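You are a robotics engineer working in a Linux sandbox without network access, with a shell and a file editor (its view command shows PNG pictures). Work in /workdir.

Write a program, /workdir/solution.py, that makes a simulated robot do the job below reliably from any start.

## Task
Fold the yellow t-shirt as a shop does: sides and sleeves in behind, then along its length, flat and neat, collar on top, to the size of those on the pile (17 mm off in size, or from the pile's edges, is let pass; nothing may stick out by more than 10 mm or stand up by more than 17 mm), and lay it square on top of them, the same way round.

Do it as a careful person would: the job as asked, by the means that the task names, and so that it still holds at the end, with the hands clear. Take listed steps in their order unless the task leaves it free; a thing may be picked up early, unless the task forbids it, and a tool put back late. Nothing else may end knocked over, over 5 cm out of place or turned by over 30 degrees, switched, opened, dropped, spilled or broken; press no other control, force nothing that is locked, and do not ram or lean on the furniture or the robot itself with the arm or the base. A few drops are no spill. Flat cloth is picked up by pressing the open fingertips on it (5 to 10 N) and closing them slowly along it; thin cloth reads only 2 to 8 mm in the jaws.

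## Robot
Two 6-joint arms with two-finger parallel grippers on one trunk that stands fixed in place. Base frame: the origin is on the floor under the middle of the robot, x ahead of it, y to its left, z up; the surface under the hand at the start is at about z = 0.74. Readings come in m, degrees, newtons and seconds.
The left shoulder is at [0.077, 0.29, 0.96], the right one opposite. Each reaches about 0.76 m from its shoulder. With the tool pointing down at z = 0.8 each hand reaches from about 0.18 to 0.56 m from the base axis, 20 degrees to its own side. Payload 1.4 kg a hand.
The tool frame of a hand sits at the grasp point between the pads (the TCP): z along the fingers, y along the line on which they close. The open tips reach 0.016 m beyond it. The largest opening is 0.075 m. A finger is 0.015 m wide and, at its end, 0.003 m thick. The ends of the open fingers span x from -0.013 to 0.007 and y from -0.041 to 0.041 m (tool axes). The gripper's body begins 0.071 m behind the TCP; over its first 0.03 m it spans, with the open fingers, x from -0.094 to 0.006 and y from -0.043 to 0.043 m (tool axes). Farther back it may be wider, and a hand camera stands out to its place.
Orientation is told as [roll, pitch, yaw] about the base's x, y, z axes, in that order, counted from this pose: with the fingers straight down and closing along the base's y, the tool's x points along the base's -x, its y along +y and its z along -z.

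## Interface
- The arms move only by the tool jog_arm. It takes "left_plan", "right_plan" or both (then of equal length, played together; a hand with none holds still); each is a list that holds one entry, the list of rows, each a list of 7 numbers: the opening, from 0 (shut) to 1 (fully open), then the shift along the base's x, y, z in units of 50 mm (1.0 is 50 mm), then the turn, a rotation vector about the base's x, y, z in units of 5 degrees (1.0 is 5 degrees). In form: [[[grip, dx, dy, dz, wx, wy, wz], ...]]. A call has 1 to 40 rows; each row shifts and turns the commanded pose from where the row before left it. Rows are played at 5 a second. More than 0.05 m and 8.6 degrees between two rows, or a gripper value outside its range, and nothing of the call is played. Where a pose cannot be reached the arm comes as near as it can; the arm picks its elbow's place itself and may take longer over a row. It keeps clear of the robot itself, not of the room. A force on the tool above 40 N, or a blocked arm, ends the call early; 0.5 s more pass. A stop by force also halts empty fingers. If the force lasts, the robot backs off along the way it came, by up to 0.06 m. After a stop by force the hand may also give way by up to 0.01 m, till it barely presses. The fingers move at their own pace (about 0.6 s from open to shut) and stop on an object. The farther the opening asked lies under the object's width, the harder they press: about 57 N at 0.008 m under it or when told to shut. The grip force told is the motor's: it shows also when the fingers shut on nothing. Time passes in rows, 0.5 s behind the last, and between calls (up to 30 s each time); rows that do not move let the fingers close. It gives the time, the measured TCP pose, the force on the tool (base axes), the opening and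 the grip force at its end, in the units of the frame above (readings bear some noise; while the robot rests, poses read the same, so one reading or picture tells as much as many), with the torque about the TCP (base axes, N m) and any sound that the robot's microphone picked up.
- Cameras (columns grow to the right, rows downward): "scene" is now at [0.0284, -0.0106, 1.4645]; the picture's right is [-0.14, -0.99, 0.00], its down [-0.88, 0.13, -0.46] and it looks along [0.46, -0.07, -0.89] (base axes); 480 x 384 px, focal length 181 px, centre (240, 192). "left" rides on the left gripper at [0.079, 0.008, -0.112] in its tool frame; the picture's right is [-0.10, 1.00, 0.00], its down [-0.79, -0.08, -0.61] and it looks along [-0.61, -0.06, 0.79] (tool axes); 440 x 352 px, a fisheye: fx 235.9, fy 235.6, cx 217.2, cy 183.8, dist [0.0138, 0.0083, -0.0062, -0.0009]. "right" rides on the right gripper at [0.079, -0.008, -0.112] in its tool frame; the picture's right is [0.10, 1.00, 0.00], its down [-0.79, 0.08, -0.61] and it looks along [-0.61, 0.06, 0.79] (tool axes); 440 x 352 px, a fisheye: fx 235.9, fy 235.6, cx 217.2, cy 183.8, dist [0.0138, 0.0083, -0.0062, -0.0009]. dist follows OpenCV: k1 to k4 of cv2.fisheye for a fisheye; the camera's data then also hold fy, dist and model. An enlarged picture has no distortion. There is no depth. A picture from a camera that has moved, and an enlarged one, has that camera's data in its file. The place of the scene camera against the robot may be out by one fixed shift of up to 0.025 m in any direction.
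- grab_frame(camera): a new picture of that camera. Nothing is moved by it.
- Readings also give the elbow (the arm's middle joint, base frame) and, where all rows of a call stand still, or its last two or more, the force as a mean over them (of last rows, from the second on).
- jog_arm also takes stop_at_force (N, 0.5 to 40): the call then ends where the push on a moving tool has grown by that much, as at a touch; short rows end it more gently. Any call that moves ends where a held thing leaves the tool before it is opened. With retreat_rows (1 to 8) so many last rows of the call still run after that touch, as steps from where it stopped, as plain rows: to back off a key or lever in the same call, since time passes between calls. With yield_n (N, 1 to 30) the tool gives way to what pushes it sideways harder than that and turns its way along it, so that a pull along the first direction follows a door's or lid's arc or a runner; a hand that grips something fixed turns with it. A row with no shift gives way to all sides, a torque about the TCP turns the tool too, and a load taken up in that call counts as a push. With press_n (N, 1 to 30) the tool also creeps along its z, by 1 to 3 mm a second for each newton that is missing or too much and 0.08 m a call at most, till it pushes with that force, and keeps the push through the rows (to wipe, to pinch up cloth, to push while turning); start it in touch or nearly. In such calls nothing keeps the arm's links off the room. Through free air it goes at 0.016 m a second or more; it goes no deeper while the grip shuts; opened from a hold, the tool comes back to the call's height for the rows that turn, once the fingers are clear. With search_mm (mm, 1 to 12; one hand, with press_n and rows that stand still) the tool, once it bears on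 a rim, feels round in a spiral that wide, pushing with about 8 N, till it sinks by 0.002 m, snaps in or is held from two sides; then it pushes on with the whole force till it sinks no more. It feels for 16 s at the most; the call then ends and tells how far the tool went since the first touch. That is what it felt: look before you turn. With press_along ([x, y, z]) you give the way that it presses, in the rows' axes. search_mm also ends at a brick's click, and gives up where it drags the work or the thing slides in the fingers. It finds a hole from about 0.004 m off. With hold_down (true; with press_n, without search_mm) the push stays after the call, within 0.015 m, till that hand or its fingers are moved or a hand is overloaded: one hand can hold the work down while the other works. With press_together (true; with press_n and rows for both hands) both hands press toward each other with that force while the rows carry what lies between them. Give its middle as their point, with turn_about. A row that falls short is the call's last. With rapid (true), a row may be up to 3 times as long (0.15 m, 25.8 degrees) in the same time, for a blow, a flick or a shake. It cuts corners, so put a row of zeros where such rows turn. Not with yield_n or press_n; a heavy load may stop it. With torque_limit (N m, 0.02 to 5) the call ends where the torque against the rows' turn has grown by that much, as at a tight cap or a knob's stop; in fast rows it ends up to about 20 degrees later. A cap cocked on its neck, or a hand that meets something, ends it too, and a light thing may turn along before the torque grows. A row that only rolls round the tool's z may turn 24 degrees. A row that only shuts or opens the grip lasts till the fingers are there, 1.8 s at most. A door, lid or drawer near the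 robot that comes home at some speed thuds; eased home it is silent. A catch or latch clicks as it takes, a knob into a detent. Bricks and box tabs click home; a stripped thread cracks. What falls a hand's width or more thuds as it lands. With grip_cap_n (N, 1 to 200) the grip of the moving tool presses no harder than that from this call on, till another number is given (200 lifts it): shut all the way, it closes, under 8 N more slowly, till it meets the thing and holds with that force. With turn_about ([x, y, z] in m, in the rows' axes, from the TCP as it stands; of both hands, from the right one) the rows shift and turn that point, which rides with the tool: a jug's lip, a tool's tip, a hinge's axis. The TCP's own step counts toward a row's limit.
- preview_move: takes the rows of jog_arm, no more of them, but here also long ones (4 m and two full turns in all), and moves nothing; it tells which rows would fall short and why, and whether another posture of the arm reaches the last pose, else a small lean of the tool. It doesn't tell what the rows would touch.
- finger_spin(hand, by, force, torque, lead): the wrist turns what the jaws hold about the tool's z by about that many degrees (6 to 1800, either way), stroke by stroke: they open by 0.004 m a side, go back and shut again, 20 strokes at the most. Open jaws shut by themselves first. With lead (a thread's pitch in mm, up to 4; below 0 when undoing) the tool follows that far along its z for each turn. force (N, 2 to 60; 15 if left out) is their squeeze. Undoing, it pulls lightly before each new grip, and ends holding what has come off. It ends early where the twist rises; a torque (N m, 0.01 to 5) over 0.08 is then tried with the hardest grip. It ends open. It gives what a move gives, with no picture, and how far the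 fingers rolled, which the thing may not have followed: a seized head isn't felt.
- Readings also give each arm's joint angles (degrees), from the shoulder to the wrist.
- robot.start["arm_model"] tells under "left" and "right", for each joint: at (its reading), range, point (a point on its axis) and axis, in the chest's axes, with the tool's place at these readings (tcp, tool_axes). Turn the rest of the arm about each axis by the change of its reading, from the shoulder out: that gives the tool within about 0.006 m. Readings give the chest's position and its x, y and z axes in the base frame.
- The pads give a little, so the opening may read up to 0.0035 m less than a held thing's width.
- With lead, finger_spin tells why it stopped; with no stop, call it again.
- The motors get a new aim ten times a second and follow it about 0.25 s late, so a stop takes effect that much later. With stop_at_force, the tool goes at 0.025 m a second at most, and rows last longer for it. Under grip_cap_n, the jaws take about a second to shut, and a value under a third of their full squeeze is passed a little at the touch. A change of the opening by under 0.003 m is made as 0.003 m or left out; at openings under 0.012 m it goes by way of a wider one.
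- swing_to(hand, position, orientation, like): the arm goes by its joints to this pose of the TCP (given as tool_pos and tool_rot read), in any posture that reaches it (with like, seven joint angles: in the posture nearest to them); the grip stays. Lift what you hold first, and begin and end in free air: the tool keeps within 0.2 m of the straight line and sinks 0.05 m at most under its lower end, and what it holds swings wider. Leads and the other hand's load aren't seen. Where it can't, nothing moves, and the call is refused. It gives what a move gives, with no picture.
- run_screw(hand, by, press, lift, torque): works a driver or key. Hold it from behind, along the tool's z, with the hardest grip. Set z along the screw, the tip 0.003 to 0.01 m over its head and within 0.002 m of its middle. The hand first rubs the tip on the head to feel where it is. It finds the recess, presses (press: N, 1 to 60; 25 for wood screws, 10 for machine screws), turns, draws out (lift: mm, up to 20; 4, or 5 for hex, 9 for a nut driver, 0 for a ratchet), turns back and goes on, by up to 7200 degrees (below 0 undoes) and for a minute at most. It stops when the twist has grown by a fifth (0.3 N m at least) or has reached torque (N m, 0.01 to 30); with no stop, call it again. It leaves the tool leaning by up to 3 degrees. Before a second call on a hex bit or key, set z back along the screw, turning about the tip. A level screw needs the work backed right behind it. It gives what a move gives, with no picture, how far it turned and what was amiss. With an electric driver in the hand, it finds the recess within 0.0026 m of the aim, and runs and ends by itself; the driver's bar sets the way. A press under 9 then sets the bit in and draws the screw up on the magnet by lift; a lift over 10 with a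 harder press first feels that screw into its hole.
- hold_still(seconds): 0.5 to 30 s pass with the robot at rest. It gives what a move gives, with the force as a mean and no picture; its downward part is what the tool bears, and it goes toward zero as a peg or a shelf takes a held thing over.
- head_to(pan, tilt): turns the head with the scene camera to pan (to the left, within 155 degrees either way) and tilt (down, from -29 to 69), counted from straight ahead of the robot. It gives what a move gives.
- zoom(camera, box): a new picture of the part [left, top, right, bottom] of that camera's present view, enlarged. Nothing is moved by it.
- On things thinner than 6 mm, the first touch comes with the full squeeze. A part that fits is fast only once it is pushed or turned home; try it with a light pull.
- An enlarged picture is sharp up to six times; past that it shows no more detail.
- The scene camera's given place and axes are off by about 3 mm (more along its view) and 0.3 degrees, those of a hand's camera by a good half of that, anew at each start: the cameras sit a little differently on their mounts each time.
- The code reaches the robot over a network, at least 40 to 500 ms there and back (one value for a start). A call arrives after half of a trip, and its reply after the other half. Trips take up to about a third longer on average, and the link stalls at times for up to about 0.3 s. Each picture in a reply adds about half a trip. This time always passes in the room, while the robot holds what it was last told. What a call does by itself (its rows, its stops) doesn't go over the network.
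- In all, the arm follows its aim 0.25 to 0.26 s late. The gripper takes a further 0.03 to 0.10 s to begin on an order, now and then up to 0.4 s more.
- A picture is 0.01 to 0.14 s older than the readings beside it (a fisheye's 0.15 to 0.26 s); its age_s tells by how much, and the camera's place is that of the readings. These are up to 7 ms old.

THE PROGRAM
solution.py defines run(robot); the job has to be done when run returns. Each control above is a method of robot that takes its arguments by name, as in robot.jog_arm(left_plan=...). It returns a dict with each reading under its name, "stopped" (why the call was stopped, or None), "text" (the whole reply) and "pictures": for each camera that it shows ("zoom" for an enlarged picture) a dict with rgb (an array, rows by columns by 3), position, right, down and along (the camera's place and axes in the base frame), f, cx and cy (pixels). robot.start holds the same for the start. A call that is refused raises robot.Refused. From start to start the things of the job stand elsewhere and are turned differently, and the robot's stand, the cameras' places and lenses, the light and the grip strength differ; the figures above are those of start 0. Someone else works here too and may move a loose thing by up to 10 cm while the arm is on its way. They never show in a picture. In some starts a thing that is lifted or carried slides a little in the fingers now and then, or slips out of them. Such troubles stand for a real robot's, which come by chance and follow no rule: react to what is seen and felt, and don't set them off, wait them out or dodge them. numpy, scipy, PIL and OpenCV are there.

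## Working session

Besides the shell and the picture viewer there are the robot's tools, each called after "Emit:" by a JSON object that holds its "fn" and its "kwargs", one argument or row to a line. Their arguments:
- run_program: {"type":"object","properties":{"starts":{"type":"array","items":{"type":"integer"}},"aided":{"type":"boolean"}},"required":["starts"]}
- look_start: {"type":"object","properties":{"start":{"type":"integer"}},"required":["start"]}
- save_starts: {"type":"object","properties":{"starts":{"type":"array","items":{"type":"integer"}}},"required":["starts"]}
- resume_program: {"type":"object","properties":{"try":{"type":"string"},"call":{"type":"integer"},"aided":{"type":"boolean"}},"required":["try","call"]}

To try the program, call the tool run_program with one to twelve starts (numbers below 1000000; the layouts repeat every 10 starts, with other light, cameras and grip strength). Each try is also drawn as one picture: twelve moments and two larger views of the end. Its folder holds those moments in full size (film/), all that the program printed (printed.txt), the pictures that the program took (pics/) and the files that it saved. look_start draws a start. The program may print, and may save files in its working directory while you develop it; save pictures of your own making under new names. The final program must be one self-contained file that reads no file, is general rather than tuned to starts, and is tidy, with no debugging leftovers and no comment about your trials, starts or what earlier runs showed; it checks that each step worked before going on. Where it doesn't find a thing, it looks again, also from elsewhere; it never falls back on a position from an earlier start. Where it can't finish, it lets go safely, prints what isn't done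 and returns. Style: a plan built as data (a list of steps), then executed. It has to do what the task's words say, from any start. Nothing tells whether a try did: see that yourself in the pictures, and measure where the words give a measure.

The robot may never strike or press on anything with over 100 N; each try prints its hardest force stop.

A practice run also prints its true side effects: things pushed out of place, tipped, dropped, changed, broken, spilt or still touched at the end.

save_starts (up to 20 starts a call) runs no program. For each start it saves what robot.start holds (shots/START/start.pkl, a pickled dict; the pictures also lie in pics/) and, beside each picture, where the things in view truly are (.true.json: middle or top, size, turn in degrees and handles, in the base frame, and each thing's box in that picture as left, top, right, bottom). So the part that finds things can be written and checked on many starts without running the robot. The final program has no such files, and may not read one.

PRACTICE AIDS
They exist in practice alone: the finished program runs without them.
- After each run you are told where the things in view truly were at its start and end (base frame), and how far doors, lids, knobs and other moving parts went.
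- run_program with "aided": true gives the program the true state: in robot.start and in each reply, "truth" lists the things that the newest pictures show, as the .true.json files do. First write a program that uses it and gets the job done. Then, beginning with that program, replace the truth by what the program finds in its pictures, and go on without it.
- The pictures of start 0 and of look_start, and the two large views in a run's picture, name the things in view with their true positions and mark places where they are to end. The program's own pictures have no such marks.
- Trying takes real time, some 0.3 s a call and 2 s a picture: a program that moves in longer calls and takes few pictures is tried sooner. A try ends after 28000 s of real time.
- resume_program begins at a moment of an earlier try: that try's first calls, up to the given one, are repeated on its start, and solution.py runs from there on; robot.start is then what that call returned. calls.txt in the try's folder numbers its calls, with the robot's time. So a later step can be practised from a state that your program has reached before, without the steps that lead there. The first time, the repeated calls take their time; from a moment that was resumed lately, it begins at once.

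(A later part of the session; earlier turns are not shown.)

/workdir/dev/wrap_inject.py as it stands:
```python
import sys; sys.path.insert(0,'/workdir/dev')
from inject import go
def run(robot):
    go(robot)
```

Emit:
{"fn": "run_program", "kwargs": {
  "starts": [1300,1301,1302,1303,1304,1305,1306,1307,1308,1309,1310,1311],
  "aided": true
}}

```text
start 1300: the program ran to its end; ended at 274 s after 151 calls; force stops 0; side effects: none; picture: runs/062_start1300/film.png
truly, at the start (base frame, m): yellow t-shirt middle [0.549, -0.022, 0.742], its own corners (two of the hem, then the upper outer ends) [[0.32, -0.191, 0.742], [0.316, 0.142, 0.742], [0.661, 0.232, 0.743], [0.667, -0.273, 0.743]], the middle of its top edge [0.752, -0.019, 0.742], 100% lying open; folded green t-shirt middle [0.484, -0.418, 0.78], turned -74.0 degrees; folded blue t-shirt middle [0.493, -0.406, 0.759], turned -76.0 degrees; linen board middle [0.488, -0.412, 0.744], turned -75.0 degrees
truly, at the end (base frame, m): yellow t-shirt middle [0.459, -0.431, 0.802], its own corners (two of the hem, then the upper outer ends) [[0.535, -0.383, 0.801], [0.538, -0.415, 0.8], [0.509, -0.421, 0.808], [0.51, -0.438, 0.799]], the middle of its top edge [0.568, -0.399, 0.793], 27% lying open; folded green t-shirt middle [0.469, -0.424, 0.78], turned -73.0 degrees; folded blue t-shirt middle [0.486, -0.411, 0.759], turned -75.0 degrees; linen board middle [0.482, -0.416, 0.744], turned -73.0 degrees
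While trying to fold the near side in: a move ended early (slip).
The shirt lies folded on the pile.

start 1301: the program ran to its end; ended at 338 s after 155 calls; force stops 0; side effects: none; picture: runs/062_start1301/film.png
truly, at the start (base frame, m): yellow t-shirt middle [0.525, 0.045, 0.742], its own corners (two of the hem, then the upper outer ends) [[0.255, -0.048, 0.742], [0.351, 0.271, 0.742], [0.707, 0.254, 0.743], [0.563, -0.229, 0.743]], the middle of its top edge [0.719, -0.013, 0.742], 100% lying open; folded green t-shirt middle [0.436, -0.369, 0.78], turned -77.0 degrees; folded blue t-shirt middle [0.446, -0.356, 0.759], turned -79.0 degrees; linen board middle [0.44, -0.363, 0.744], turned -78.0 degrees
truly, at the end (base frame, m): yellow t-shirt middle [0.438, -0.374, 0.803], its own corners (two of the hem, then the upper outer ends) [[0.541, -0.342, 0.807], [0.539, -0.358, 0.803], [0.472, -0.362, 0.813], [0.43, -0.348, 0.8]], the middle of its top edge [0.535, -0.359, 0.807], 26% lying open; folded green t-shirt middle [0.451, -0.372, 0.78], turned -82.0 degrees; folded blue t-shirt middle [0.462, -0.362, 0.759], turned -85.0 degrees; linen board middle [0.455, -0.367, 0.744], turned -83.0 degrees
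While trying to fold the near side in: a move ended early (slip).
The shirt lies folded on the pile.

start 1302: the program ran to its end; ended at 48 s after 36 calls; force stops 0; side effects: none; picture: runs/062_start1302/film.png
truly, at the start (base frame, m): yellow t-shirt middle [0.525, 0.061, 0.742], its own corners (two of the hem, then the upper outer ends) [[0.25, -0.014, 0.742], [0.366, 0.298, 0.742], [0.721, 0.257, 0.743], [0.544, -0.216, 0.743]], the middle of its top edge [0.715, -0.01, 0.742], 100% lying open; folded green t-shirt middle [0.503, -0.437, 0.78], turned -70.0 degrees; folded blue t-shirt middle [0.511, -0.427, 0.759], turned -73.0 degrees; linen board middle [0.506, -0.431, 0.744], turned -71.0 degrees
truly, at the end (base frame, m): yellow t-shirt middle [0.489, 0.06, 0.745], its own corners (two of the hem, then the upper outer ends) [[0.652, -0.158, 0.742], [0.342, -0.173, 0.761], [0.404, 0.179, 0.754], [0.712, 0.192, 0.742]], the middle of its top edge [0.453, 0.26, 0.742], 85% lying open; folded green t-shirt middle [0.503, -0.437, 0.78], turned -70.0 degrees; folded blue t-shirt middle [0.511, -0.427, 0.759], turned -73.0 degrees; linen board middle [0.506, -0.431, 0.744], turned -71.0 degrees
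While trying to fold the near side in: a move ended early (slip).
Giving up: the left side is folded askew. Not done: fold the near side in; draw the shirt nearer; fold the far side in; turn the collar towards the robot; fold the shoulders over to the hem; make room for the pile; push the pile in front of the shirt; line the shirt up with the pile; pull the shirt onto the pile; pat the shirt flat.

start 1303: the program ran to its end; ended at 284 s after 148 calls; force stops 0; side effects: none; picture: runs/062_start1303/film.png
truly, at the start (base frame, m): yellow t-shirt middle [0.497, 0.123, 0.742], its own corners (two of the hem, then the upper outer ends) [[0.274, -0.055, 0.742], [0.257, 0.278, 0.742], [0.599, 0.381, 0.743], [0.625, -0.123, 0.743]], the middle of its top edge [0.7, 0.134, 0.742], 100% lying open; folded green t-shirt middle [0.45, -0.359, 0.78], turned -103.0 degrees; folded blue t-shirt middle [0.46, -0.36, 0.759], turned -105.0 degrees; linen board middle [0.456, -0.356, 0.744], turned -104.0 degrees
truly, at the end (base frame, m): yellow t-shirt middle [0.436, -0.363, 0.802], its own corners (two of the hem, then the upper outer ends) [[0.506, -0.357, 0.8], [0.522, -0.387, 0.804], [0.466, -0.34, 0.802], [0.496, -0.375, 0.797]], the middle of its top edge [0.539, -0.399, 0.792], 26% lying open; folded green t-shirt middle [0.435, -0.359, 0.78], turned -101.0 degrees; folded blue t-shirt middle [0.456, -0.363, 0.759], turned -103.0 degrees; linen board middle [0.454, -0.358, 0.744], turned -102.0 degrees
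While trying to fold the far side in: a move ended early (slip).
The shirt lies folded on the pile.

start 1304: the program ran to its end; ended at 263 s after 148 calls; force stops 0; side effects: none; picture: runs/062_start1304/film.png
truly, at the start (base frame, m): yellow t-shirt middle [0.497, 0.01, 0.742], its own corners (two of the hem, then the upper outer ends) [[0.29, -0.186, 0.742], [0.245, 0.144, 0.742], [0.577, 0.275, 0.743], [0.645, -0.225, 0.743]], the middle of its top edge [0.698, 0.037, 0.742], 100% lying open; folded green t-shirt middle [0.469, -0.4, 0.78], turned -98.0 degrees; folded blue t-shirt middle [0.479, -0.404, 0.759], turned -100.0 degrees; linen board middle [0.475, -0.396, 0.744], turned -99.0 degrees
truly, at the end (base frame, m): yellow t-shirt middle [0.466, -0.38, 0.803], its own corners (two of the hem, then the upper outer ends) [[0.56, -0.376, 0.801], [0.554, -0.413, 0.8], [0.504, -0.361, 0.804], [0.495, -0.387, 0.796]], the middle of its top edge [0.571, -0.402, 0.792], 25% lying open; folded green t-shirt middle [0.466, -0.382, 0.78], turned -101.0 degrees; folded blue t-shirt middle [0.477, -0.385, 0.759], turned -104.0 degrees; linen board middle [0.473, -0.382, 0.744], turned -102.0 degrees
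While trying to fold the far side in: a move ended early (slip).
The shirt lies folded on the pile.

start 1305: the program ran to its end; ended at 307 s after 147 calls; force stops 0; side effects: none; picture: runs/062_start1305/film.png
truly, at the start (base frame, m): yellow t-shirt middle [0.465, 0.051, 0.742], its own corners (two of the hem, then the upper outer ends) [[0.186, -0.008, 0.742], [0.32, 0.296, 0.742], [0.671, 0.235, 0.743], [0.468, -0.227, 0.743]], the middle of its top edge [0.65, -0.031, 0.742], 100% lying open; folded green t-shirt middle [0.433, -0.383, 0.78], turned -89.0 degrees; folded blue t-shirt middle [0.443, -0.379, 0.759], turned -91.0 degrees; linen board middle [0.438, -0.378, 0.744], turned -90.0 degrees
truly, at the end (base frame, m): yellow t-shirt middle [0.426, -0.396, 0.802], its own corners (two of the hem, then the upper outer ends) [[0.532, -0.372, 0.801], [0.53, -0.414, 0.801], [0.457, -0.372, 0.809], [0.406, -0.382, 0.798]], the middle of its top edge [0.53, -0.388, 0.798], 26% lying open; folded green t-shirt middle [0.438, -0.393, 0.78], turned -90.0 degrees; folded blue t-shirt middle [0.449, -0.39, 0.759], turned -93.0 degrees; linen board middle [0.444, -0.388, 0.744], turned -91.0 degrees
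While trying to fold the shoulders over to the hem: a move ended early (slip).
The shirt lies folded on the pile.

start 1306: the program ran to its end; ended at 122 s after 74 calls; force stops 0; side effects: none; picture: runs/062_start1306/film.png
truly, at the start (base frame, m): yellow t-shirt middle [0.473, 0.041, 0.742], its own corners (two of the hem, then the upper outer ends) [[0.267, -0.157, 0.742], [0.22, 0.173, 0.742], [0.551, 0.307, 0.743], [0.622, -0.193, 0.743]], the middle of its top edge [0.674, 0.069, 0.742], 100% lying open; folded green t-shirt middle [0.513, -0.392, 0.78], turned -93.0 degrees; folded blue t-shirt middle [0.523, -0.392, 0.759], turned -96.0 degrees; linen board middle [0.518, -0.388, 0.744], turned -94.0 degrees
truly, at the end (base frame, m): yellow t-shirt middle [0.454, 0.017, 0.752], its own corners (two of the hem, then the upper outer ends) [[0.662, 0.026, 0.757], [0.652, 0.009, 0.753], [0.362, 0.046, 0.76], [0.414, 0.052, 0.765]], the middle of its top edge [0.337, 0.044, 0.787], 40% lying open; folded green t-shirt middle [0.513, -0.392, 0.78], turned -93.0 degrees; folded blue t-shirt middle [0.523, -0.392, 0.759], turned -96.0 degrees; linen board middle [0.518, -0.388, 0.744], turned -94.0 degrees
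While trying to fold the shoulders over to the hem: a move ended early (slip).
Giving up: the shirt is folded askew along its length. Not done: fold the shoulders over to the hem; make room for the pile; push the pile in front of the shirt; line the shirt up with the pile; pull the shirt onto the pile; pat the shirt flat.

start 1307: the program ran to its end; ended at 135 s after 74 calls; force stops 0; side effects: none; picture: runs/062_start1307/film.png
truly, at the start (base frame, m): yellow t-shirt middle [0.481, 0.055, 0.742], its own corners (two of the hem, then the upper outer ends) [[0.239, -0.095, 0.742], [0.262, 0.237, 0.742], [0.613, 0.298, 0.743], [0.578, -0.205, 0.743]], the middle of its top edge [0.683, 0.04, 0.742], 100% lying open; folded green t-shirt middle [0.473, -0.44, 0.78], turned -120.0 degrees; folded blue t-shirt middle [0.482, -0.436, 0.759], turned -122.0 degrees; linen board middle [0.48, -0.438, 0.744], turned -121.0 degrees
truly, at the end (base frame, m): yellow t-shirt middle [0.466, -0.004, 0.752], its own corners (two of the hem, then the upper outer ends) [[0.658, 0.024, 0.757], [0.653, 0.002, 0.757], [0.395, -0.012, 0.756], [0.55, -0.043, 0.771]], the middle of its top edge [0.321, -0.041, 0.764], 38% lying open; folded green t-shirt middle [0.473, -0.44, 0.78], turned -120.0 degrees; folded blue t-shirt middle [0.482, -0.436, 0.759], turned -122.0 degrees; linen board middle [0.48, -0.438, 0.744], turned -121.0 degrees
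While trying to fold the shoulders over to the hem: a move ended early (slip).
Giving up: the shirt is folded askew along its length. Not done: fold the shoulders over to the hem; make room for the pile; push the pile in front of the shirt; line the shirt up with the pile; pull the shirt onto the pile; pat the shirt flat.

start 1308: the program ran to its end; ended at 325 s after 175 calls; force stops 0; side effects: none; picture: runs/062_start1308/film.png
truly, at the start (base frame, m): yellow t-shirt middle [0.513, 0.041, 0.742], its own corners (two of the hem, then the upper outer ends) [[0.239, -0.039, 0.742], [0.35, 0.275, 0.742], [0.705, 0.24, 0.743], [0.537, -0.235, 0.743]], the middle of its top edge [0.704, -0.027, 0.742], 100% lying open; folded green t-shirt middle [0.412, -0.434, 0.78], turned -89.0 degrees; folded blue t-shirt middle [0.422, -0.43, 0.759], turned -92.0 degrees; linen board middle [0.417, -0.429, 0.744], turned -91.0 degrees
truly, at the end (base frame, m): yellow t-shirt middle [0.372, -0.456, 0.807], its own corners (two of the hem, then the upper outer ends) [[0.439, -0.446, 0.8], [0.423, -0.479, 0.8], [0.402, -0.44, 0.803], [0.367, -0.469, 0.795]], the middle of its top edge [0.478, -0.447, 0.792], 23% lying open; folded green t-shirt middle [0.401, -0.444, 0.78], turned -81.0 degrees; folded blue t-shirt middle [0.414, -0.433, 0.759], turned -84.0 degrees; linen board middle [0.408, -0.438, 0.744], turned -82.0 degrees
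While trying to pull the shirt onto the pile: a move ended early (slip).
Giving up: the shirt is not of the pile's size. Not done: pat the shirt flat.

start 1309: the program ran to its end; ended at 525 s after 259 calls; force stops 0; side effects: shirt board was pushed out of place; shirt pile was pushed out of place; picture: runs/062_start1309/film.png
truly, at the start (base frame, m): yellow t-shirt middle [0.549, 0.052, 0.742], its own corners (two of the hem, then the upper outer ends) [[0.401, -0.193, 0.742], [0.27, 0.113, 0.742], [0.555, 0.329, 0.743], [0.753, -0.135, 0.743]], the middle of its top edge [0.735, 0.131, 0.742], 100% lying open; folded green t-shirt middle [0.514, -0.449, 0.78], turned -63.0 degrees; folded blue t-shirt middle [0.52, -0.445, 0.759], turned -65.0 degrees; linen board middle [0.516, -0.442, 0.744], turned -64.0 degrees
truly, at the end (base frame, m): yellow t-shirt middle [0.464, -0.421, 0.814], its own corners (two of the hem, then the upper outer ends) [[0.482, -0.428, 0.799], [0.467, -0.457, 0.8], [0.465, -0.388, 0.803], [0.459, -0.423, 0.796]], the middle of its top edge [0.493, -0.494, 0.793], 16% lying open; folded green t-shirt middle [0.495, -0.397, 0.78], turned -117.0 degrees; folded blue t-shirt middle [0.499, -0.381, 0.759], turned -119.0 degrees; linen board middle [0.527, -0.328, 0.744], turned -93.0 degrees
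While trying to pull the shirt onto the pile: a move ended early (slip).
Giving up: the shirt does not lie square on the pile. Not done: pull the shirt onto the pile; pat the shirt flat; push the pile back into its place.

start 1310: the program ran to its end; ended at 301 s after 188 calls; force stops 2, the hardest at 40 N; side effects: none; picture: runs/062_start1310/film.png
truly, at the start (base frame, m): yellow t-shirt middle [0.549, -0.022, 0.742], its own corners (two of the hem, then the upper outer ends) [[0.32, -0.191, 0.742], [0.316, 0.142, 0.742], [0.661, 0.232, 0.743], [0.667, -0.273, 0.743]], the middle of its top edge [0.752, -0.019, 0.742], 100% lying open; folded green t-shirt middle [0.484, -0.418, 0.78], turned -74.0 degrees; folded blue t-shirt middle [0.493, -0.406, 0.759], turned -76.0 degrees; linen board middle [0.487, -0.412, 0.744], turned -75.0 degrees
truly, at the end (base frame, m): yellow t-shirt middle [0.21, -0.474, 0.758], its own corners (two of the hem, then the upper outer ends) [[0.292, -0.507, 0.751], [0.268, -0.519, 0.75], [0.251, -0.488, 0.752], [0.218, -0.513, 0.748]], the middle of its top edge [0.278, -0.557, 0.742], 26% lying open; folded green t-shirt middle [0.482, -0.42, 0.78], turned -72.0 degrees; folded blue t-shirt middle [0.491, -0.405, 0.759], turned -76.0 degrees; linen board middle [0.485, -0.416, 0.744], turned -75.0 degrees
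While trying to pull the shirt onto the pile: a move ended early (slip).
While trying to pull the shirt onto the pile: a move ended early (stopped in row 5 (right hand): the force on the tool passed its limit at 40 N (the readings are from after the stop); the commanded pose is now the measured one).
While trying to pull the shirt onto the pile: a move ended early (stopped in row 13 (right hand): the force on the tool passed its limit at 40 N (the readings are from after the stop); the commanded pose is now the measured one).
While trying to pull the shirt onto the pile: the left hand cannot reach [ 0.2 -0.5  0.9].
While trying to pull the shirt onto the pile: the left hand cannot reach [ 0.2 -0.5  0.9].
Giving up: the shirt is not on the pile. Not done: pull the shirt onto the pile; pat the shirt flat.

start 1311: the program ran to its end; ended at 357 s after 192 calls; force stops 0; side effects: none; picture: runs/062_start1311/film.png
truly, at the start (base frame, m): yellow t-shirt middle [0.525, 0.045, 0.742], its own corners (two of the hem, then the upper outer ends) [[0.255, -0.048, 0.742], [0.35, 0.271, 0.742], [0.707, 0.255, 0.743], [0.563, -0.229, 0.743]], the middle of its top edge [0.719, -0.012, 0.742], 100% lying open; folded green t-shirt middle [0.436, -0.368, 0.78], turned -77.0 degrees; folded blue t-shirt middle [0.447, -0.356, 0.759], turned -79.0 degrees; linen board middle [0.44, -0.363, 0.744], turned -78.0 degrees
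truly, at the end (base frame, m): yellow t-shirt middle [0.434, -0.374, 0.802], its own corners (two of the hem, then the upper outer ends) [[0.534, -0.334, 0.802], [0.536, -0.372, 0.8], [0.459, -0.341, 0.803], [0.446, -0.383, 0.796]], the middle of its top edge [0.531, -0.347, 0.801], 27% lying open; folded green t-shirt middle [0.443, -0.374, 0.78], turned -78.0 degrees; folded blue t-shirt middle [0.458, -0.361, 0.759], turned -81.0 degrees; linen board middle [0.452, -0.367, 0.744], turned -80.0 degrees
While trying to turn the shirt across the table: something has been moved.
While trying to fold the near side in: something has been moved.
While trying to fold the shoulders over to the hem: something has been moved.
While trying to push the pile in front of the shirt: something has been moved.
While trying to pull the shirt onto the pile: something has been moved.
The shirt lies folded on the pile.
```

```bash
cd /workdir; cp solution.py dev/wrap_inject.py; cp dev/final_061.py solution.py
```

```text
(no output)
```

```bash
cd /workdir && cmp solution.py dev/final_061.py && echo same && cmp solution.py dev/core.py && echo samecore; wc -l solution.py dev/parts/*.py; ls runs | tail -30
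```

```text
same
samecore
  1207 solution.py
    57 dev/parts/a_head.py
   167 dev/parts/b_arm.py
   231 dev/parts/c_see.py
    84 dev/parts/d_cal.py
   124 dev/parts/e_body.py
   544 dev/parts/f_job.py
  2414 total
060_start1266
060_start1267
060_start1268
060_start1269
060_start1273
060_start1279
061_start1280
061_start1281
061_start1282
061_start1283
061_start1284
061_start1285
061_start1286
061_start1287
061_start1288
061_start1289
061_start1296
061_start1297
062_start1300
062_start1301
062_start1302
062_start1303
062_start1304
062_start1305
062_start1306
062_start1307
062_start1308
062_start1309
062_start1310
062_start1311
```

```bash
cd /workdir && cat dev/parts/f_job.py | head -520
```

```text
# ---------------------------------------------------------------------------------------------
# The pile's board

PILE_TOP = TABLE + 0.045                        # level of the pile's outline
LAID_TOP = PILE_TOP + 0.028                     # the same with the yellow shirt on it
BOARD_HALF = 0.105                              # from the board's middle to the fingers that push it
BOARD_NEAREST = 0.375                           # the least x of its middle
BOARD_ROOM = 0.17                               # what it and the fingers need between there and the table's end
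BOARD_LEEWAY = np.array([0.025, 0.025, 12])     # how near to a goal (x, y, heading) it is to come
FAR_EDGE = np.linspace((0.135, -0.11), (0.135, 0.11), 3)
PUSHING_REACH = 0.625                           # from the shoulder to that edge, with the hand nearly upright
TIGHTEST_BEND = 3.7                             # radians a metre, for the board pushed by one hand


def pushed(board, way, bend):
    """Where a board (x, y, heading) comes to when it is pushed some way to its left, along an arc."""
    twist = np.degrees(way * bend)
    return board + np.r_[way * np.sinc(twist / 360) * unit(board[2] + twist / 2 + 90), twist]


def lever_for(bend):
    """How far from the middle of its edge the board has to be pushed to run along an arc of that bend."""
    return np.clip(0.0121 * bend + 0.00048 * bend ** 3, -0.065, 0.065)


def first_push(board, goal, trespass):
    """Way and bend of the first of the fewest pushes that bring a board to a goal without trespassing."""
    def misses(pushes):
        stops = [board]
        for way, bend in pushes.reshape(-1, 2):
            stops += [pushed(stops[-1], part * way, bend) for part in (0.5, 1)]
        effort = pushes * np.resize([1.5, 0.04], len(pushes))
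        return np.r_[effort, (stops[-1] - goal) / BOARD_LEEWAY, [trespass(stop) / 0.01 for stop in stops[1:-1]]]

    for count in 1, 2, 3:
        limits = np.tile([0.6, TIGHTEST_BEND], count)
        fits = [least_squares(misses, np.ravel(guess), bounds=(-limits, limits), x_scale=limits)
                for guess in product([(0.1, 0), (-0.1, 0)], repeat=count)]
        best = min(fits, key=lambda fit: fit.cost)
        if np.abs(best.fun[2 * count:]).max() < 0.6:
            break
    pushes = best.x.reshape(-1, 2)
    way, bend = next((push for push in pushes if abs(push[0]) > 0.025), pushes[np.abs(pushes[:, 0]).argmax()])
    return way / 2 if abs(way) > 0.26 else way, bend


# ---------------------------------------------------------------------------------------------
# The job

# Side folds
HEM_GRIP = 0.022, 0.036             # how far inside the hem and the side it is taken
SLEEVE_GRIP = 0.346, 0.197          # u and v; the cuff beyond that spot folds back
WIDTH_ALLOWANCE = -0.012, 0.002     # on the pile's width, at the hem (which spreads later) and at the shoulder

# Length fold
SHOULDER_GRIP = 0.402, 0.03         # u, and how far inside the side crease
SHOULDER_SPLAY = 40                 # between the shirt's axis and the line along which the jaws close
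ABOVE_HEM = 0.406                   # the u that comes to lie over the hem
ARC_HEIGHT = 0.34                   # of the hands' way, against its length
DRAW_IN = 0.017                     # how far the hands draw together on it, so that the sleeves swing in
LEAN_OUT = 16                       # how far they lean apart meanwhile, to keep clear of each other

# Laying
FOLD_GRIP = 0.03, 0.028             # how far inside the fold and the side the packet is taken
FOLD_BITE = 0.025                   # how far the fold then reaches beyond the fingertips
STEER = 1.3                         # the hands' turn to the left, against the trailing end's drift to the right
STEERED_WAY = 0.027                 # the last part of the pull, which is steered by sight

# The way out of the cloth: distance, height, and the part of the hand's roll that is left
WAY_OUT = [(0, 0, 1)] * 3 + [(0.012, 0, 0.9), (0.024, 0.003, 0.7), (0.034, 0.015, 0.5), (0.038, 0.06, 0.3)]


class Grip(NamedTuple):
    """A pinch: the inner finger stays near its spot while the outer one closes in from a heading."""
    spot: np.ndarray
    outwards: float
    yaw: float
    gap: float
    pitch: float = 0.0
    dip: float = 0.0        # how far the jaws tilt, so that the outer finger stands lower
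    push: float = 6.0

    def pose(self, gap, z):
        out, up = max(gap / 2, 0.002) * unit(self.dip)
        roll = -self.dip * np.sign(wrapped(self.outwards - self.yaw))
        return Pose(*self.spot + out * unit(self.outwards), z + up, self.yaw, self.pitch, roll, gap, self.push)

    def firmer(self):
        return self._replace(spot=self.spot - 0.004 * unit(self.outwards), gap=self.gap + 0.008, push=self.push + 1)


class Job:
    """What is known of the shirt and the pile, and what can be done with them."""

    def __init__(self, robot):
        self.body = Body(robot)
        self.shirt = self.pile = None
        self.hoped = None           # the shirt as it will be if the fold that is under way comes off
        self.table_end = None       # the y at which the table ends on the right
        self.home = None            # the pile's (x, y, heading) before it was first pushed
        self.slant = 0.0            # how far the pushing fingers turn the board beyond what is meant
        self.seat = None            # how far along and across the laid shirt lies off the pile's middle
        self.creep = 0.0            # how far the pile's top shirt has been dragged towards the robot
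        self.strokes = 0
        self.laid = self.patted = False

    # Looking

    def look_at_shirt(self):
        shirts = [shirt for shirt in (self.hoped, self.shirt) if shirt]
        _, outline = self.body.survey(yellow, TABLE + (0.003, 0.006, 0.009, 0.018)[len(shirts[0].creases)])
        likelier = min(shirts, key=lambda shirt: abs(len(shirt.samples()) * 1e-4 - outline.area))
        self.shirt, _ = likelier.placed(outline, 30 if "end" in likelier.creases else 60).fitted(outline)
        self.hoped = None
        return self.shirt

    def follow_shirt(self, heading):
        """See by its free half how the shirt has shifted under the hands."""
        _, outline = self.body.close_up(yellow, self.shirt.outline.level, self.shirt.samples())
        shirt = self.shirt.followed(outline, heading)
        if norm(shirt.middle - self.shirt.middle) > 0.035:
            raise Trouble("the shirt has been moved")
        self.shirt = shirt
        return shirt

    def look_at_pile(self):
        """Once the shirt hides the pile, the first look tells how it sits, and later ones where both have gone."""
        _, outline = self.body.survey(*((deep_yellow, LAID_TOP) if self.laid else (green, PILE_TOP)))
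        creases = {"left": (0.09, 0.09), "right": (0.09, 0.09), "end": (MIDDLE, MIDDLE)}
        guess = Shirt(np.zeros(2), self.pile.axis if self.pile else 0.0, creases)
        top, _ = guess.placed(outline, 30 if self.laid else 80).fitted(outline)
        if not self.laid:
            self.pile = top
        elif self.seat is None:
            self.shirt, self.seat = top, axes(self.pile.axis) @ (top.middle - self.pile.middle)
        else:
            self.pile = replace(top, centre=top.centre - self.seat @ axes(top.axis))
        return self.pile

    def look_at_pull(self):
        """See how far the pulled packet has dragged the top shirt, and return how far left its own end trails."""
        pile = self.pile
        reach = np.vstack([pile.samples(), pile.samples() + 0.08 * unit(pile.axis)])
        picture, packet = self.body.close_up(deep_yellow, LAID_TOP, reach)
        top = Outline(picture, green, pile.middle - 0.2, pile.middle + 0.2, PILE_TOP, 0.001)
        if top.area > 0.001:
            self.creep = np.clip(np.percentile(pile.outline.distance(top.points), 93), 0, 0.022)
        if packet.area < 0.015:
            return 0.0
        along, across = axes(pile.axis) @ (packet.points - pile.middle).T
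        return np.percentile(across[np.abs(along.max() - along - 0.068) < 0.033], [5, 95]).mean()

    # Handling cloth

    def rub(self, paths):
        """Lead shut hands along paths with their tips pressed lightly on the shirt."""
        outline = self.shirt.outline
        self.body.hover({hand: path[0] for hand, path in paths.items()}, outline, 0.025 + 3 * (outline.level - TABLE))
        waypoints = {}
        for hand, path in paths.items():
            first, last = path[0].but(push=0), path[-1].but(push=0)
            waypoints[hand] = [*(first.moved(up=up) for up in (0.016, 0.007, 0)), *path, path[-1],
                               *(last.moved(up=up) for up in (0, 0.02, 0.06))]
        self.body.move(waypoints)

    def pinch(self, grips, z):
        """Pinch up the cloth; a hand that misses tries again. Returns the poses in which the hands hold it."""
        body = self.body
        body.hover({hand: grip.pose(grip.gap, z) for hand, grip in grips.items()}, self.shirt.outline,
                   0.03 + 0.002 * max(grip.pitch for grip in grips.values()))
        empty = grips
        for _ in range(3):
            waypoints = {}
            for hand, grip in empty.items():
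                opened, shut = grip.pose(grip.gap, z), grip.pose(0, z)
                touching = opened.but(push=0)
                waypoints[hand] = [*(touching.moved(up=up) for up in (0.03, 0.018, 0.011, 0.006, 0.002)),
                                   *between(touching, opened, 3), *between(opened, shut, 6), shut, shut]
            body.move(waypoints)
            empty = {hand: grip.firmer() for hand, grip in empty.items() if not body.holds(hand)}
            if not empty:
                return {hand: Pose(*body.tip(hand)[:2], z + 0.002, *body.pose(hand)[3:6]) for hand in grips}
            body.move({hand: [pose.but(push=0).moved(up=0.025) for pose in (body.pose(hand), grip.pose(grip.gap, z))]
                       for hand, grip in empty.items()})
        raise Trouble(f"the {' and '.join(empty)} hand caught no cloth")

    def carry(self, paths):
        """Carry pinched cloth along paths. If that goes wrong, take back what is still held."""
        body = self.body
        try:
            body.move(paths)
            if not all(map(body.holds, paths)):
                raise Trouble("the cloth slipped from a hand")
        except Trouble:
            if any(map(body.holds, paths)):
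                distances = sum(norm(np.array(path)[:, :3] - body.tip(hand), axis=1) for hand, path in paths.items())
                back = {hand: path[distances.argmin()::-1] for hand, path in paths.items()}
                body.move({hand: path if body.holds(hand) else [pose.moved(up=0.03) for pose in path]
                           for hand, path in back.items()})
            raise

    def let_go(self, away, gap=0.018):
        """Open the jaws and draw the fingers out along the cloth, each hand towards its heading."""
        waypoints = {}
        for hand, heading in away.items():
            pose = self.body.pose(hand).but(gap=gap)
            waypoints[hand] = [pose.moved(out * unit(heading), up).but(roll=part * pose.roll)
                               for out, up, part in WAY_OUT]
        self.body.move(waypoints)

    def clear_hands(self):
        """Open the jaws where they are and take the hands out of the way."""
        poses = {hand: self.body.pose(hand).moved((0.004, 0), 0.002) for hand in HANDS}
        with suppress(Trouble):
            self.body.move({hand: [pose.but(gap=max(pose.gap, 0.018), push=0)] * 3 for hand, pose in poses.items()})
        self.body.park()

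    def recover(self):
        """After a trouble, clear the hands and see how things lie now."""
        self.clear_hands()
        if self.shirt and self.pile:
            self.look_at_pile()
            if not self.laid:
                self.look_at_shirt()

    # Goals

    def berth(self, goal):
        """The shirt's middle and heading at a goal (x, y, heading), or with no goal in line behind the pile."""
        if goal:
            return self.body.place(*goal[:2]), goal[2]
        return self.pile.middle + 0.297 * unit(self.pile.axis), self.pile.axis

    def station(self, goal):
        """The pile's (x, y, heading) at a goal, or with no goal where it first stood."""
        return np.r_[self.body.place(*goal[:2]), goal[2]] if goal else self.home

    def crease(self):
        """How far from the middle line a side's crease belongs, at the hem and at the shoulder."""
        return (self.pile.width + np.array(WIDTH_ALLOWANCE)) / 2

    # Steps

    def find_things(self):
        """Find the flat shirt, whose pattern also gives the camera's true height, the pile and the table's end."""
        picture, outline = self.body.survey(yellow, TABLE + 0.003)
        self.shirt, rise = Shirt(np.zeros(2), 0.0).placed(outline, 180).fitted(outline, picture["position"])
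        self.body.camera_rise += rise
        self.look_at_shirt()
        self.look_at_pile()
        behind_pile = Outline(self.body.wide, table_top, (0.76, -0.8), (0.86, -0.4), TABLE, 0.004)
        self.table_end = -0.4 - behind_pile.area / 0.1

    def slide(self, holds, goal=None, via=None, stretch=0.0):
        """Slide and turn the shirt under shut hands. A hold is (u, v, first yaw, last yaw, pitch)."""
        start = self.shirt
        middle, heading = self.berth(goal)
        twist = heading - start.axis
        lag, share = 7 * np.clip(twist / 30, -1, 1), min(1, abs(twist) / 60)
        stops = [np.r_[start.middle, 0], np.r_[middle, twist + lag], np.r_[middle, twist]]
        if via and share == 1:
            stops.insert(1, np.r_[self.body.place(*via), 0.45 * twist])
        states = stops[:1]
        for a, b in zip(stops, stops[1:]):
            states += list(np.linspace(a, b, 2 + int(max(norm((b - a)[:2]) / 0.025, abs(b - a)[2] / 6.5)))[1:])
        level = TABLE + (0.012 if "end" in start.creases else 0.003)
        paths = {}
        for hand, (u, v, first, last, pitch) in holds.items():
            spoke = start.at(u, v + start.across(u)) - start.middle
            spots = [state[:2] + (1 + stretch * min(k / 2, 1)) * spoke @ axes(state[2])
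                     for k, state in enumerate(states)]
            yaws = np.linspace(last + share * (first - last), last, len(states))
            paths[hand] = [Pose(*spot, level, yaw, pitch, push=3.0) for spot, yaw in zip(spots, yaws)]
        self.rub(paths)
        self.shirt = replace(start, heading=start.heading + twist, centre=start.centre + middle - start.middle)
        self.look_at_shirt()

    def smooth(self):
        """Stroke out a ruck, along the side that has become the shorter."""
        shirt = self.shirt
        u, v = shirt.local(shirt.outline.points).T
        sides = {sign: u[np.abs(sign * v - 0.12) < 0.02] for sign in (1, -1)}
        sign = min(sides, key=lambda sign: np.ptp(sides[sign]) if len(sides[sign]) else 0)
        paths = {}
        for hand, u in ("left", 0.345), ("right", 0.085):
            pose = Pose(*shirt.at(u, 0.11 * sign), TABLE + 0.003, -60 * HANDS[hand], push=3.0)
            paths[hand] = [pose, *between(pose, pose.moved(0.025 * HANDS[hand] * unit(shirt.heading)), 6)]
        self.rub(paths)
        self.strokes += 1
        self.look_at_shirt()

    def fold_side(self, side):
        """Fold a side with its sleeve over onto the back; the right hand takes the hem, the left the sleeve."""
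        shirt, sign = self.shirt, HANDS[side]
        outwards = shirt.heading + 90 * sign
        hem = shirt.at(HEM_GRIP[0], sign * (BODY_HALF - HEM_GRIP[1]))
        hem = shirt.outline.inset(shirt.outline.inset(hem, shirt.heading + 180, HEM_GRIP[0]), outwards, HEM_GRIP[1])
        sleeve = shirt.at(SLEEVE_GRIP[0], sign * SLEEVE_GRIP[1])
        held = self.pinch({"right": Grip(hem, outwards, shirt.heading, gap=0.045),
                           "left": Grip(sleeve, outwards, shirt.heading - 180, gap=0.047, dip=2)}, TABLE + 0.002)
        shirt, crease = self.follow_shirt(outwards + 180), self.crease()
        for other in shirt.creases.values():
            crease += np.clip(crease - other, -0.008, 0.008)
        self.hoped = replace(shirt, creases={**shirt.creases, side: crease})
        inwards = shirt.heading - sign * (90 - heading_of([SHOULDER, crease[1] - crease[0]]))
        paths = {}
        for hand, slack, thickness in ("right", -0.0036, 0.004), ("left", 0.016, 0.008):
            u, v = shirt.local(held[hand].xy)
            travel = 2 * (sign * v - self.hoped.half_width(side, u)) - slack
            end = held[hand].moved(travel * unit(inwards)).but(z=TABLE + 0.014 + thickness * len(self.hoped.creases))
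            paths[hand] = arc(held[hand], end, 0.4 * travel, 12)
        self.carry(paths)
        self.let_go({hand: inwards for hand in held})
        self.look_at_shirt()

    def fold_length(self):
        """Fold the shoulders, which lie towards the robot, over to the hem; the collar comes to lie on top."""
        shirt = self.shirt
        grips, (u, inset) = {}, SHOULDER_GRIP
        for hand, side in ("left", "right"), ("right", "left"):
            sign = HANDS[hand]
            spot = shirt.at(u, HANDS[side] * (shirt.half_width(side, u) - inset))
            outwards = shirt.axis - sign * SHOULDER_SPLAY
            grips[hand] = Grip(shirt.outline.inset(spot, shirt.axis - 90 * sign, inset), outwards,
                               wrapped(outwards + 90 * sign), gap=0.052, pitch=34, dip=7)
        held = self.pinch(grips, TABLE + 0.007)
        shirt = self.follow_shirt(shirt.axis - 180)
        axis, crease = shirt.axis - 180.7, (shirt.hem + ABOVE_HEM) / 2
        creases = {"left": shirt.creases["right"], "right": shirt.creases["left"], "end": (crease, crease)}
        self.hoped = replace(shirt, heading=shirt.heading - 180, creases=creases)
        paths = {}
        for hand, pose in held.items():
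            sign = HANDS[hand]
            apart = sign * unit(axis + 90)
            travel = 2 * (shirt.at(crease, shirt.across(crease)) - pose.xy) @ unit(axis)
            end = pose.moved(travel * unit(axis) + 0.008 * apart)
            end = end.but(z=TABLE + 0.022, yaw=axis - sign * (90 - SHOULDER_SPLAY), roll=-8 * sign)
            over = arc(pose.moved(up=0.015), end, ARC_HEIGHT * travel, 22, skew=0.25)
            paths[hand] = [pose.moved(up=0.008)] + [
                each.moved(-DRAW_IN * part ** 2 * apart).but(pitch=each.pitch + LEAN_OUT * part)
                for each, part in zip(over, np.sin(np.linspace(0, np.pi, len(over) + 1)[1:]))]
        self.carry(paths)
        self.let_go({hand: axis + sign * SHOULDER_SPLAY for hand, sign in HANDS.items()})
        self.look_at_shirt()

    def push_pile(self, goal=None):
        """Push the pile's board by a long edge with the open right hand, along an arc towards a goal."""
        pile = self.look_at_pile()
        board = np.r_[pile.middle, pile.axis]
        home = board if self.home is None else self.home
        room = np.clip(home[1] - self.table_end - BOARD_ROOM, 0.02, 0.08)
        least = np.array([self.body.place(BOARD_NEAREST, 0)[0], home[1] - room])
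        shoulder = self.body.place(*self.body.arms["right"].shoulder[:2])

        def trespass(stop):
            """How far the board would stand too near the robot, the table's end or the shirt, or out of reach."""
            far_edge = stop[:2] + FAR_EDGE @ axes(stop[2])
            return max(0, *least - stop[:2], *norm(far_edge - shoulder, axis=1) - PUSHING_REACH,
                       0 if self.laid else 0.02 - self.shirt.distance(far_edge).min())

        way, bend = first_push(board, self.station(goal), trespass)
        side = np.sign(way)

        def fingers(part, clear=0.0):
            *middle, heading = pushed(board, part * way, bend)
            xy = middle + np.array([lever_for(bend), -side * (BOARD_HALF + clear)]) @ axes(heading)
            pose = Pose(*xy, TABLE + 0.004, heading - 90 * side - self.slant, pitch=-2, gap=0.06)
            return self.body.arms["right"].level(pose, 2 if self.laid else 20)

        before = fingers(0, 0.041)
        self.body.hover({"right": before}, pile.outline, 0.1)
        self.home = home
        path = [fingers(part ** 1.3) for part in np.linspace(0, 1, 4 + int(abs(way) / 0.011))]
        self.body.move({"right": [*(before.moved(up=up) for up in (0.03, 0.015, 0.007, 0.003, 0)),
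                                  *between(before, path[0], 7), *path, path[-1],
                                  fingers(1, 0.032), fingers(1, 0.039).moved(up=0.1)]})
        self.pile = replace(pile, heading=pile.heading + np.degrees(way * bend))
        gone = norm(self.look_at_pile().middle - pile.middle)
        if gone > 0.06:
            self.slant += 0.7 * np.clip(self.pile.axis - pile.axis - np.degrees(side * gone * bend), -4, 4)

    def lay_on_pile(self):
        """Pull the packet by its fold up over the pile's far edge, and steer it along until it lies square on top."""
        pile, shirt = self.look_at_pile(), self.look_at_shirt()
        grips, outwards = {}, shirt.axis + 180
        for hand, sign in HANDS.items():
            u = shirt.end(sign * 0.07) + FOLD_GRIP[0]
            spot = shirt.at(u, sign * (shirt.half_width(hand, u) - FOLD_GRIP[1]))
            spot = shirt.outline.inset(spot, outwards, FOLD_GRIP[0])
            spot = shirt.outline.inset(spot, shirt.axis + 90 * sign, FOLD_GRIP[1])
            grips[hand] = Grip(spot, outwards, shirt.axis - 90 * sign, gap=0.05, pitch=32, dip=6)
        held = self.pinch(grips, TABLE + 0.004)

        def holding(hand, short, height, steer=0.0):
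            """A hand's pose at a height over the pile, while the packet is still short of its place."""
            sign, heading = HANDS[hand], pile.axis + steer
            across = (held[hand].xy - shirt.middle) @ unit(shirt.axis + 90) + 0.004 * sign
            xy = pile.middle + (short + FOLD_BITE - shirt.length / 2) * unit(pile.axis) + across * unit(heading + 90)
            return Pose(*xy, PILE_TOP + height, heading - 90 * sign, grips[hand].pitch, sign * (32 - 60 * short))

        paths = {}
        for hand, pose in held.items():
            rim = holding(hand, pile.length - FOLD_BITE, 0.082)
            raised = pose.towards(rim, 0.4).but(z=rim.z - 0.02)
            paths[hand] = [pose.moved(up=0.01), *between(pose.moved(up=0.02), raised, 4), *between(raised, rim, 3),
                           *between(rim, holding(hand, STEERED_WAY, 0.06, STEER), 16)]
        self.carry(paths)
        self.laid = True
        steer = np.clip(STEER - heading_of([0.09, self.look_at_pull()]), -9, 9)
        self.carry({hand: between(self.body.pose(hand), holding(hand, -self.creep, 0.046, steer), 5) for hand in HANDS})
        self.let_go({hand: pile.axis + 180 for hand in HANDS}, gap=0.038)
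        self.look_at_pile()

    def pat(self, spots):
        """Pat the laid shirt with shut hands, at pairs of spots (along, across) from its middle."""
        shirt = self.shirt
        poses = {hand: [Pose(*shirt.middle + np.array([along, sign * across]) @ axes(shirt.axis), PILE_TOP + 0.022,
                             shirt.axis - 90 * sign, pitch=36) for along, across in spots]
                 for hand, sign in HANDS.items()}
        self.body.hover({hand: poses[hand][0] for hand in HANDS}, shirt.outline, 0.06)
        self.seat = None
        self.body.move({hand: [pose.moved(up=up).but(push=0 if up else 3.0) for pose in poses[hand]
                               for up in (0.04, 0.025, 0.01, 0, 0, 0.01, 0.04)] for hand in HANDS})
        self.patted = True
        self.look_at_pile()

    # Checks: each tells what is still to be done, if anything, and raises an Impasse for what cannot be mended

    def not_found(self):
        if not (self.shirt and self.pile):
            return "the shirt and the pile are not both found"
        if max(self.shirt.misfit(), self.pile.misfit()) > 0.005:
            return "the shirt or the pile does not look as it should"

    def not_slid(self, goal=None, **_):
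        middle, heading = self.berth(goal)
        if norm(self.shirt.middle - middle) > 0.025 or abs(self.shirt.axis - heading) > 8:
            return "the shirt does not lie where it is needed"

    def not_smooth(self):
        if self.shirt.misfit() > 0.0035 + 0.0007 * self.strokes:
            return "the shirt is rucked"

    def side_not_folded(self, side):
        if side not in self.shirt.creases:
            return f"the {side} side is not folded"
        if np.abs(self.shirt.creases[side] - self.crease()).max() > 0.025 or self.shirt.misfit() > 0.004:
            raise Impasse(f"the {side} side is folded askew")

    def length_not_folded(self):
        if "end" not in self.shirt.creases:
            return "the shirt is not folded along its length"
        if abs(self.shirt.length - self.pile.length) > 0.025 or self.shirt.misfit() > 0.005:
            raise Impasse("the shirt is folded askew along its length")

    def not_pushed(self, goal=None):
        station, (shift, twist) = self.station(goal), (0.027, 12) if goal else (0.031, 17)
        if station is not None:
            if norm(self.pile.middle - station[:2]) > shift or abs(self.pile.axis - station[2]) > twist:
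                return "the pile does not stand where it should"

    def not_laid(self):
        if not self.laid:
            return "the shirt is not on the pile"
        if np.abs(self.seat + [self.creep, 0]).max() > 0.017 or abs(self.shirt.axis - self.pile.axis) > 10:
            raise Impasse("the shirt does not lie square on the pile")

    def not_patted(self, **_):
        if not self.patted:
            return "the shirt is not patted flat"
        if max(abs(self.shirt.length - self.pile.length), abs(self.shirt.width - self.pile.width)) > 0.017:
            raise Impasse("the shirt is not of the pile's size")
        return self.not_laid()


# ---------------------------------------------------------------------------------------------
# The plan

class Step(NamedTuple):
    what: str
    action: Callable
    fault: Callable
    settings: dict = {}


PACKET_HOLDS = {"left": (0.305, 0.065, -82, -82, 33), "right": (0.305, -0.065, 84, 84, 32)}
PUT_BACK = Step("push the pile back into its place", Job.push_pile, Job.not_pushed)
PLAN = [
    Step("find the shirt and the pile", Job.find_things, Job.not_found),
    Step("turn the shirt across the table", Job.slide, Job.not_slid,
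         dict(goal=(0.478, 0.07, 90), via=(0.47, 0.12),
              holds={"left": (0.3, 0.11, -55, 35, 0), "right": (0.09, -0.1, -30, 60, 0)})),
    Step("smooth the shirt", Job.smooth, Job.not_smooth),
    Step("fold the near side in", Job.fold_side, Job.side_not_folded, dict(side="left")),
    Step("draw the shirt nearer", Job.slide, Job.not_slid,
         dict(goal=(0.314, 0.06, 90), holds={"left": (0.405, 0.03, -90, -90, 0), "right": (0.04, 0.05, 90, 90, 0)})),
    Step("fold the far side in", Job.fold_side, Job.side_not_folded, dict(side="right")),
    Step("turn the collar towards the robot", Job.slide, Job.not_slid,
         dict(goal=(0.455, 0.0, 180), via=(0.4, 0.05), stretch=0.015,
              holds={"left": (0.41, 0, -115, -80, 20), "right": (0.055, 0, 0, 70, 0)})),
    Step("fold the shoulders over to the hem", Job.fold_length, Job.length_not_folded),
    Step("make room for the pile", Job.slide, Job.not_slid,
         dict(goal=(0.685, 0.005, 10), stretch=0.07, holds=PACKET_HOLDS)),
    Step("push the pile in front of the shirt", Job.push_pile, Job.not_pushed, dict(goal=(0.39, -0.056, 10))),
    Step("line the shirt up with the pile", Job.slide, Job.not_slid, dict(stretch=0.07, holds=PACKET_HOLDS)),
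    Step("pull the shirt onto the pile", Job.lay_on_pile, Job.not_laid),
    Step("pat the shirt flat", Job.pat, Job.not_patted,
         dict(spots=[(-0.085, 0.06), (-0.03, 0.058), (0.025, 0.058), (0.07, 0.062)])),
    PUT_BACK,
]
TRIES, TROUBLES = 14, 5      # for each step, at the most


def carry_out(job, step):
    """Do a step until its check finds no fault. Returns the fault that remains, if any."""
    troubles = 0
    try:
        for _ in range(TRIES):
            if troubles == TROUBLES or not step.fault(job, **step.settings):
                break
```

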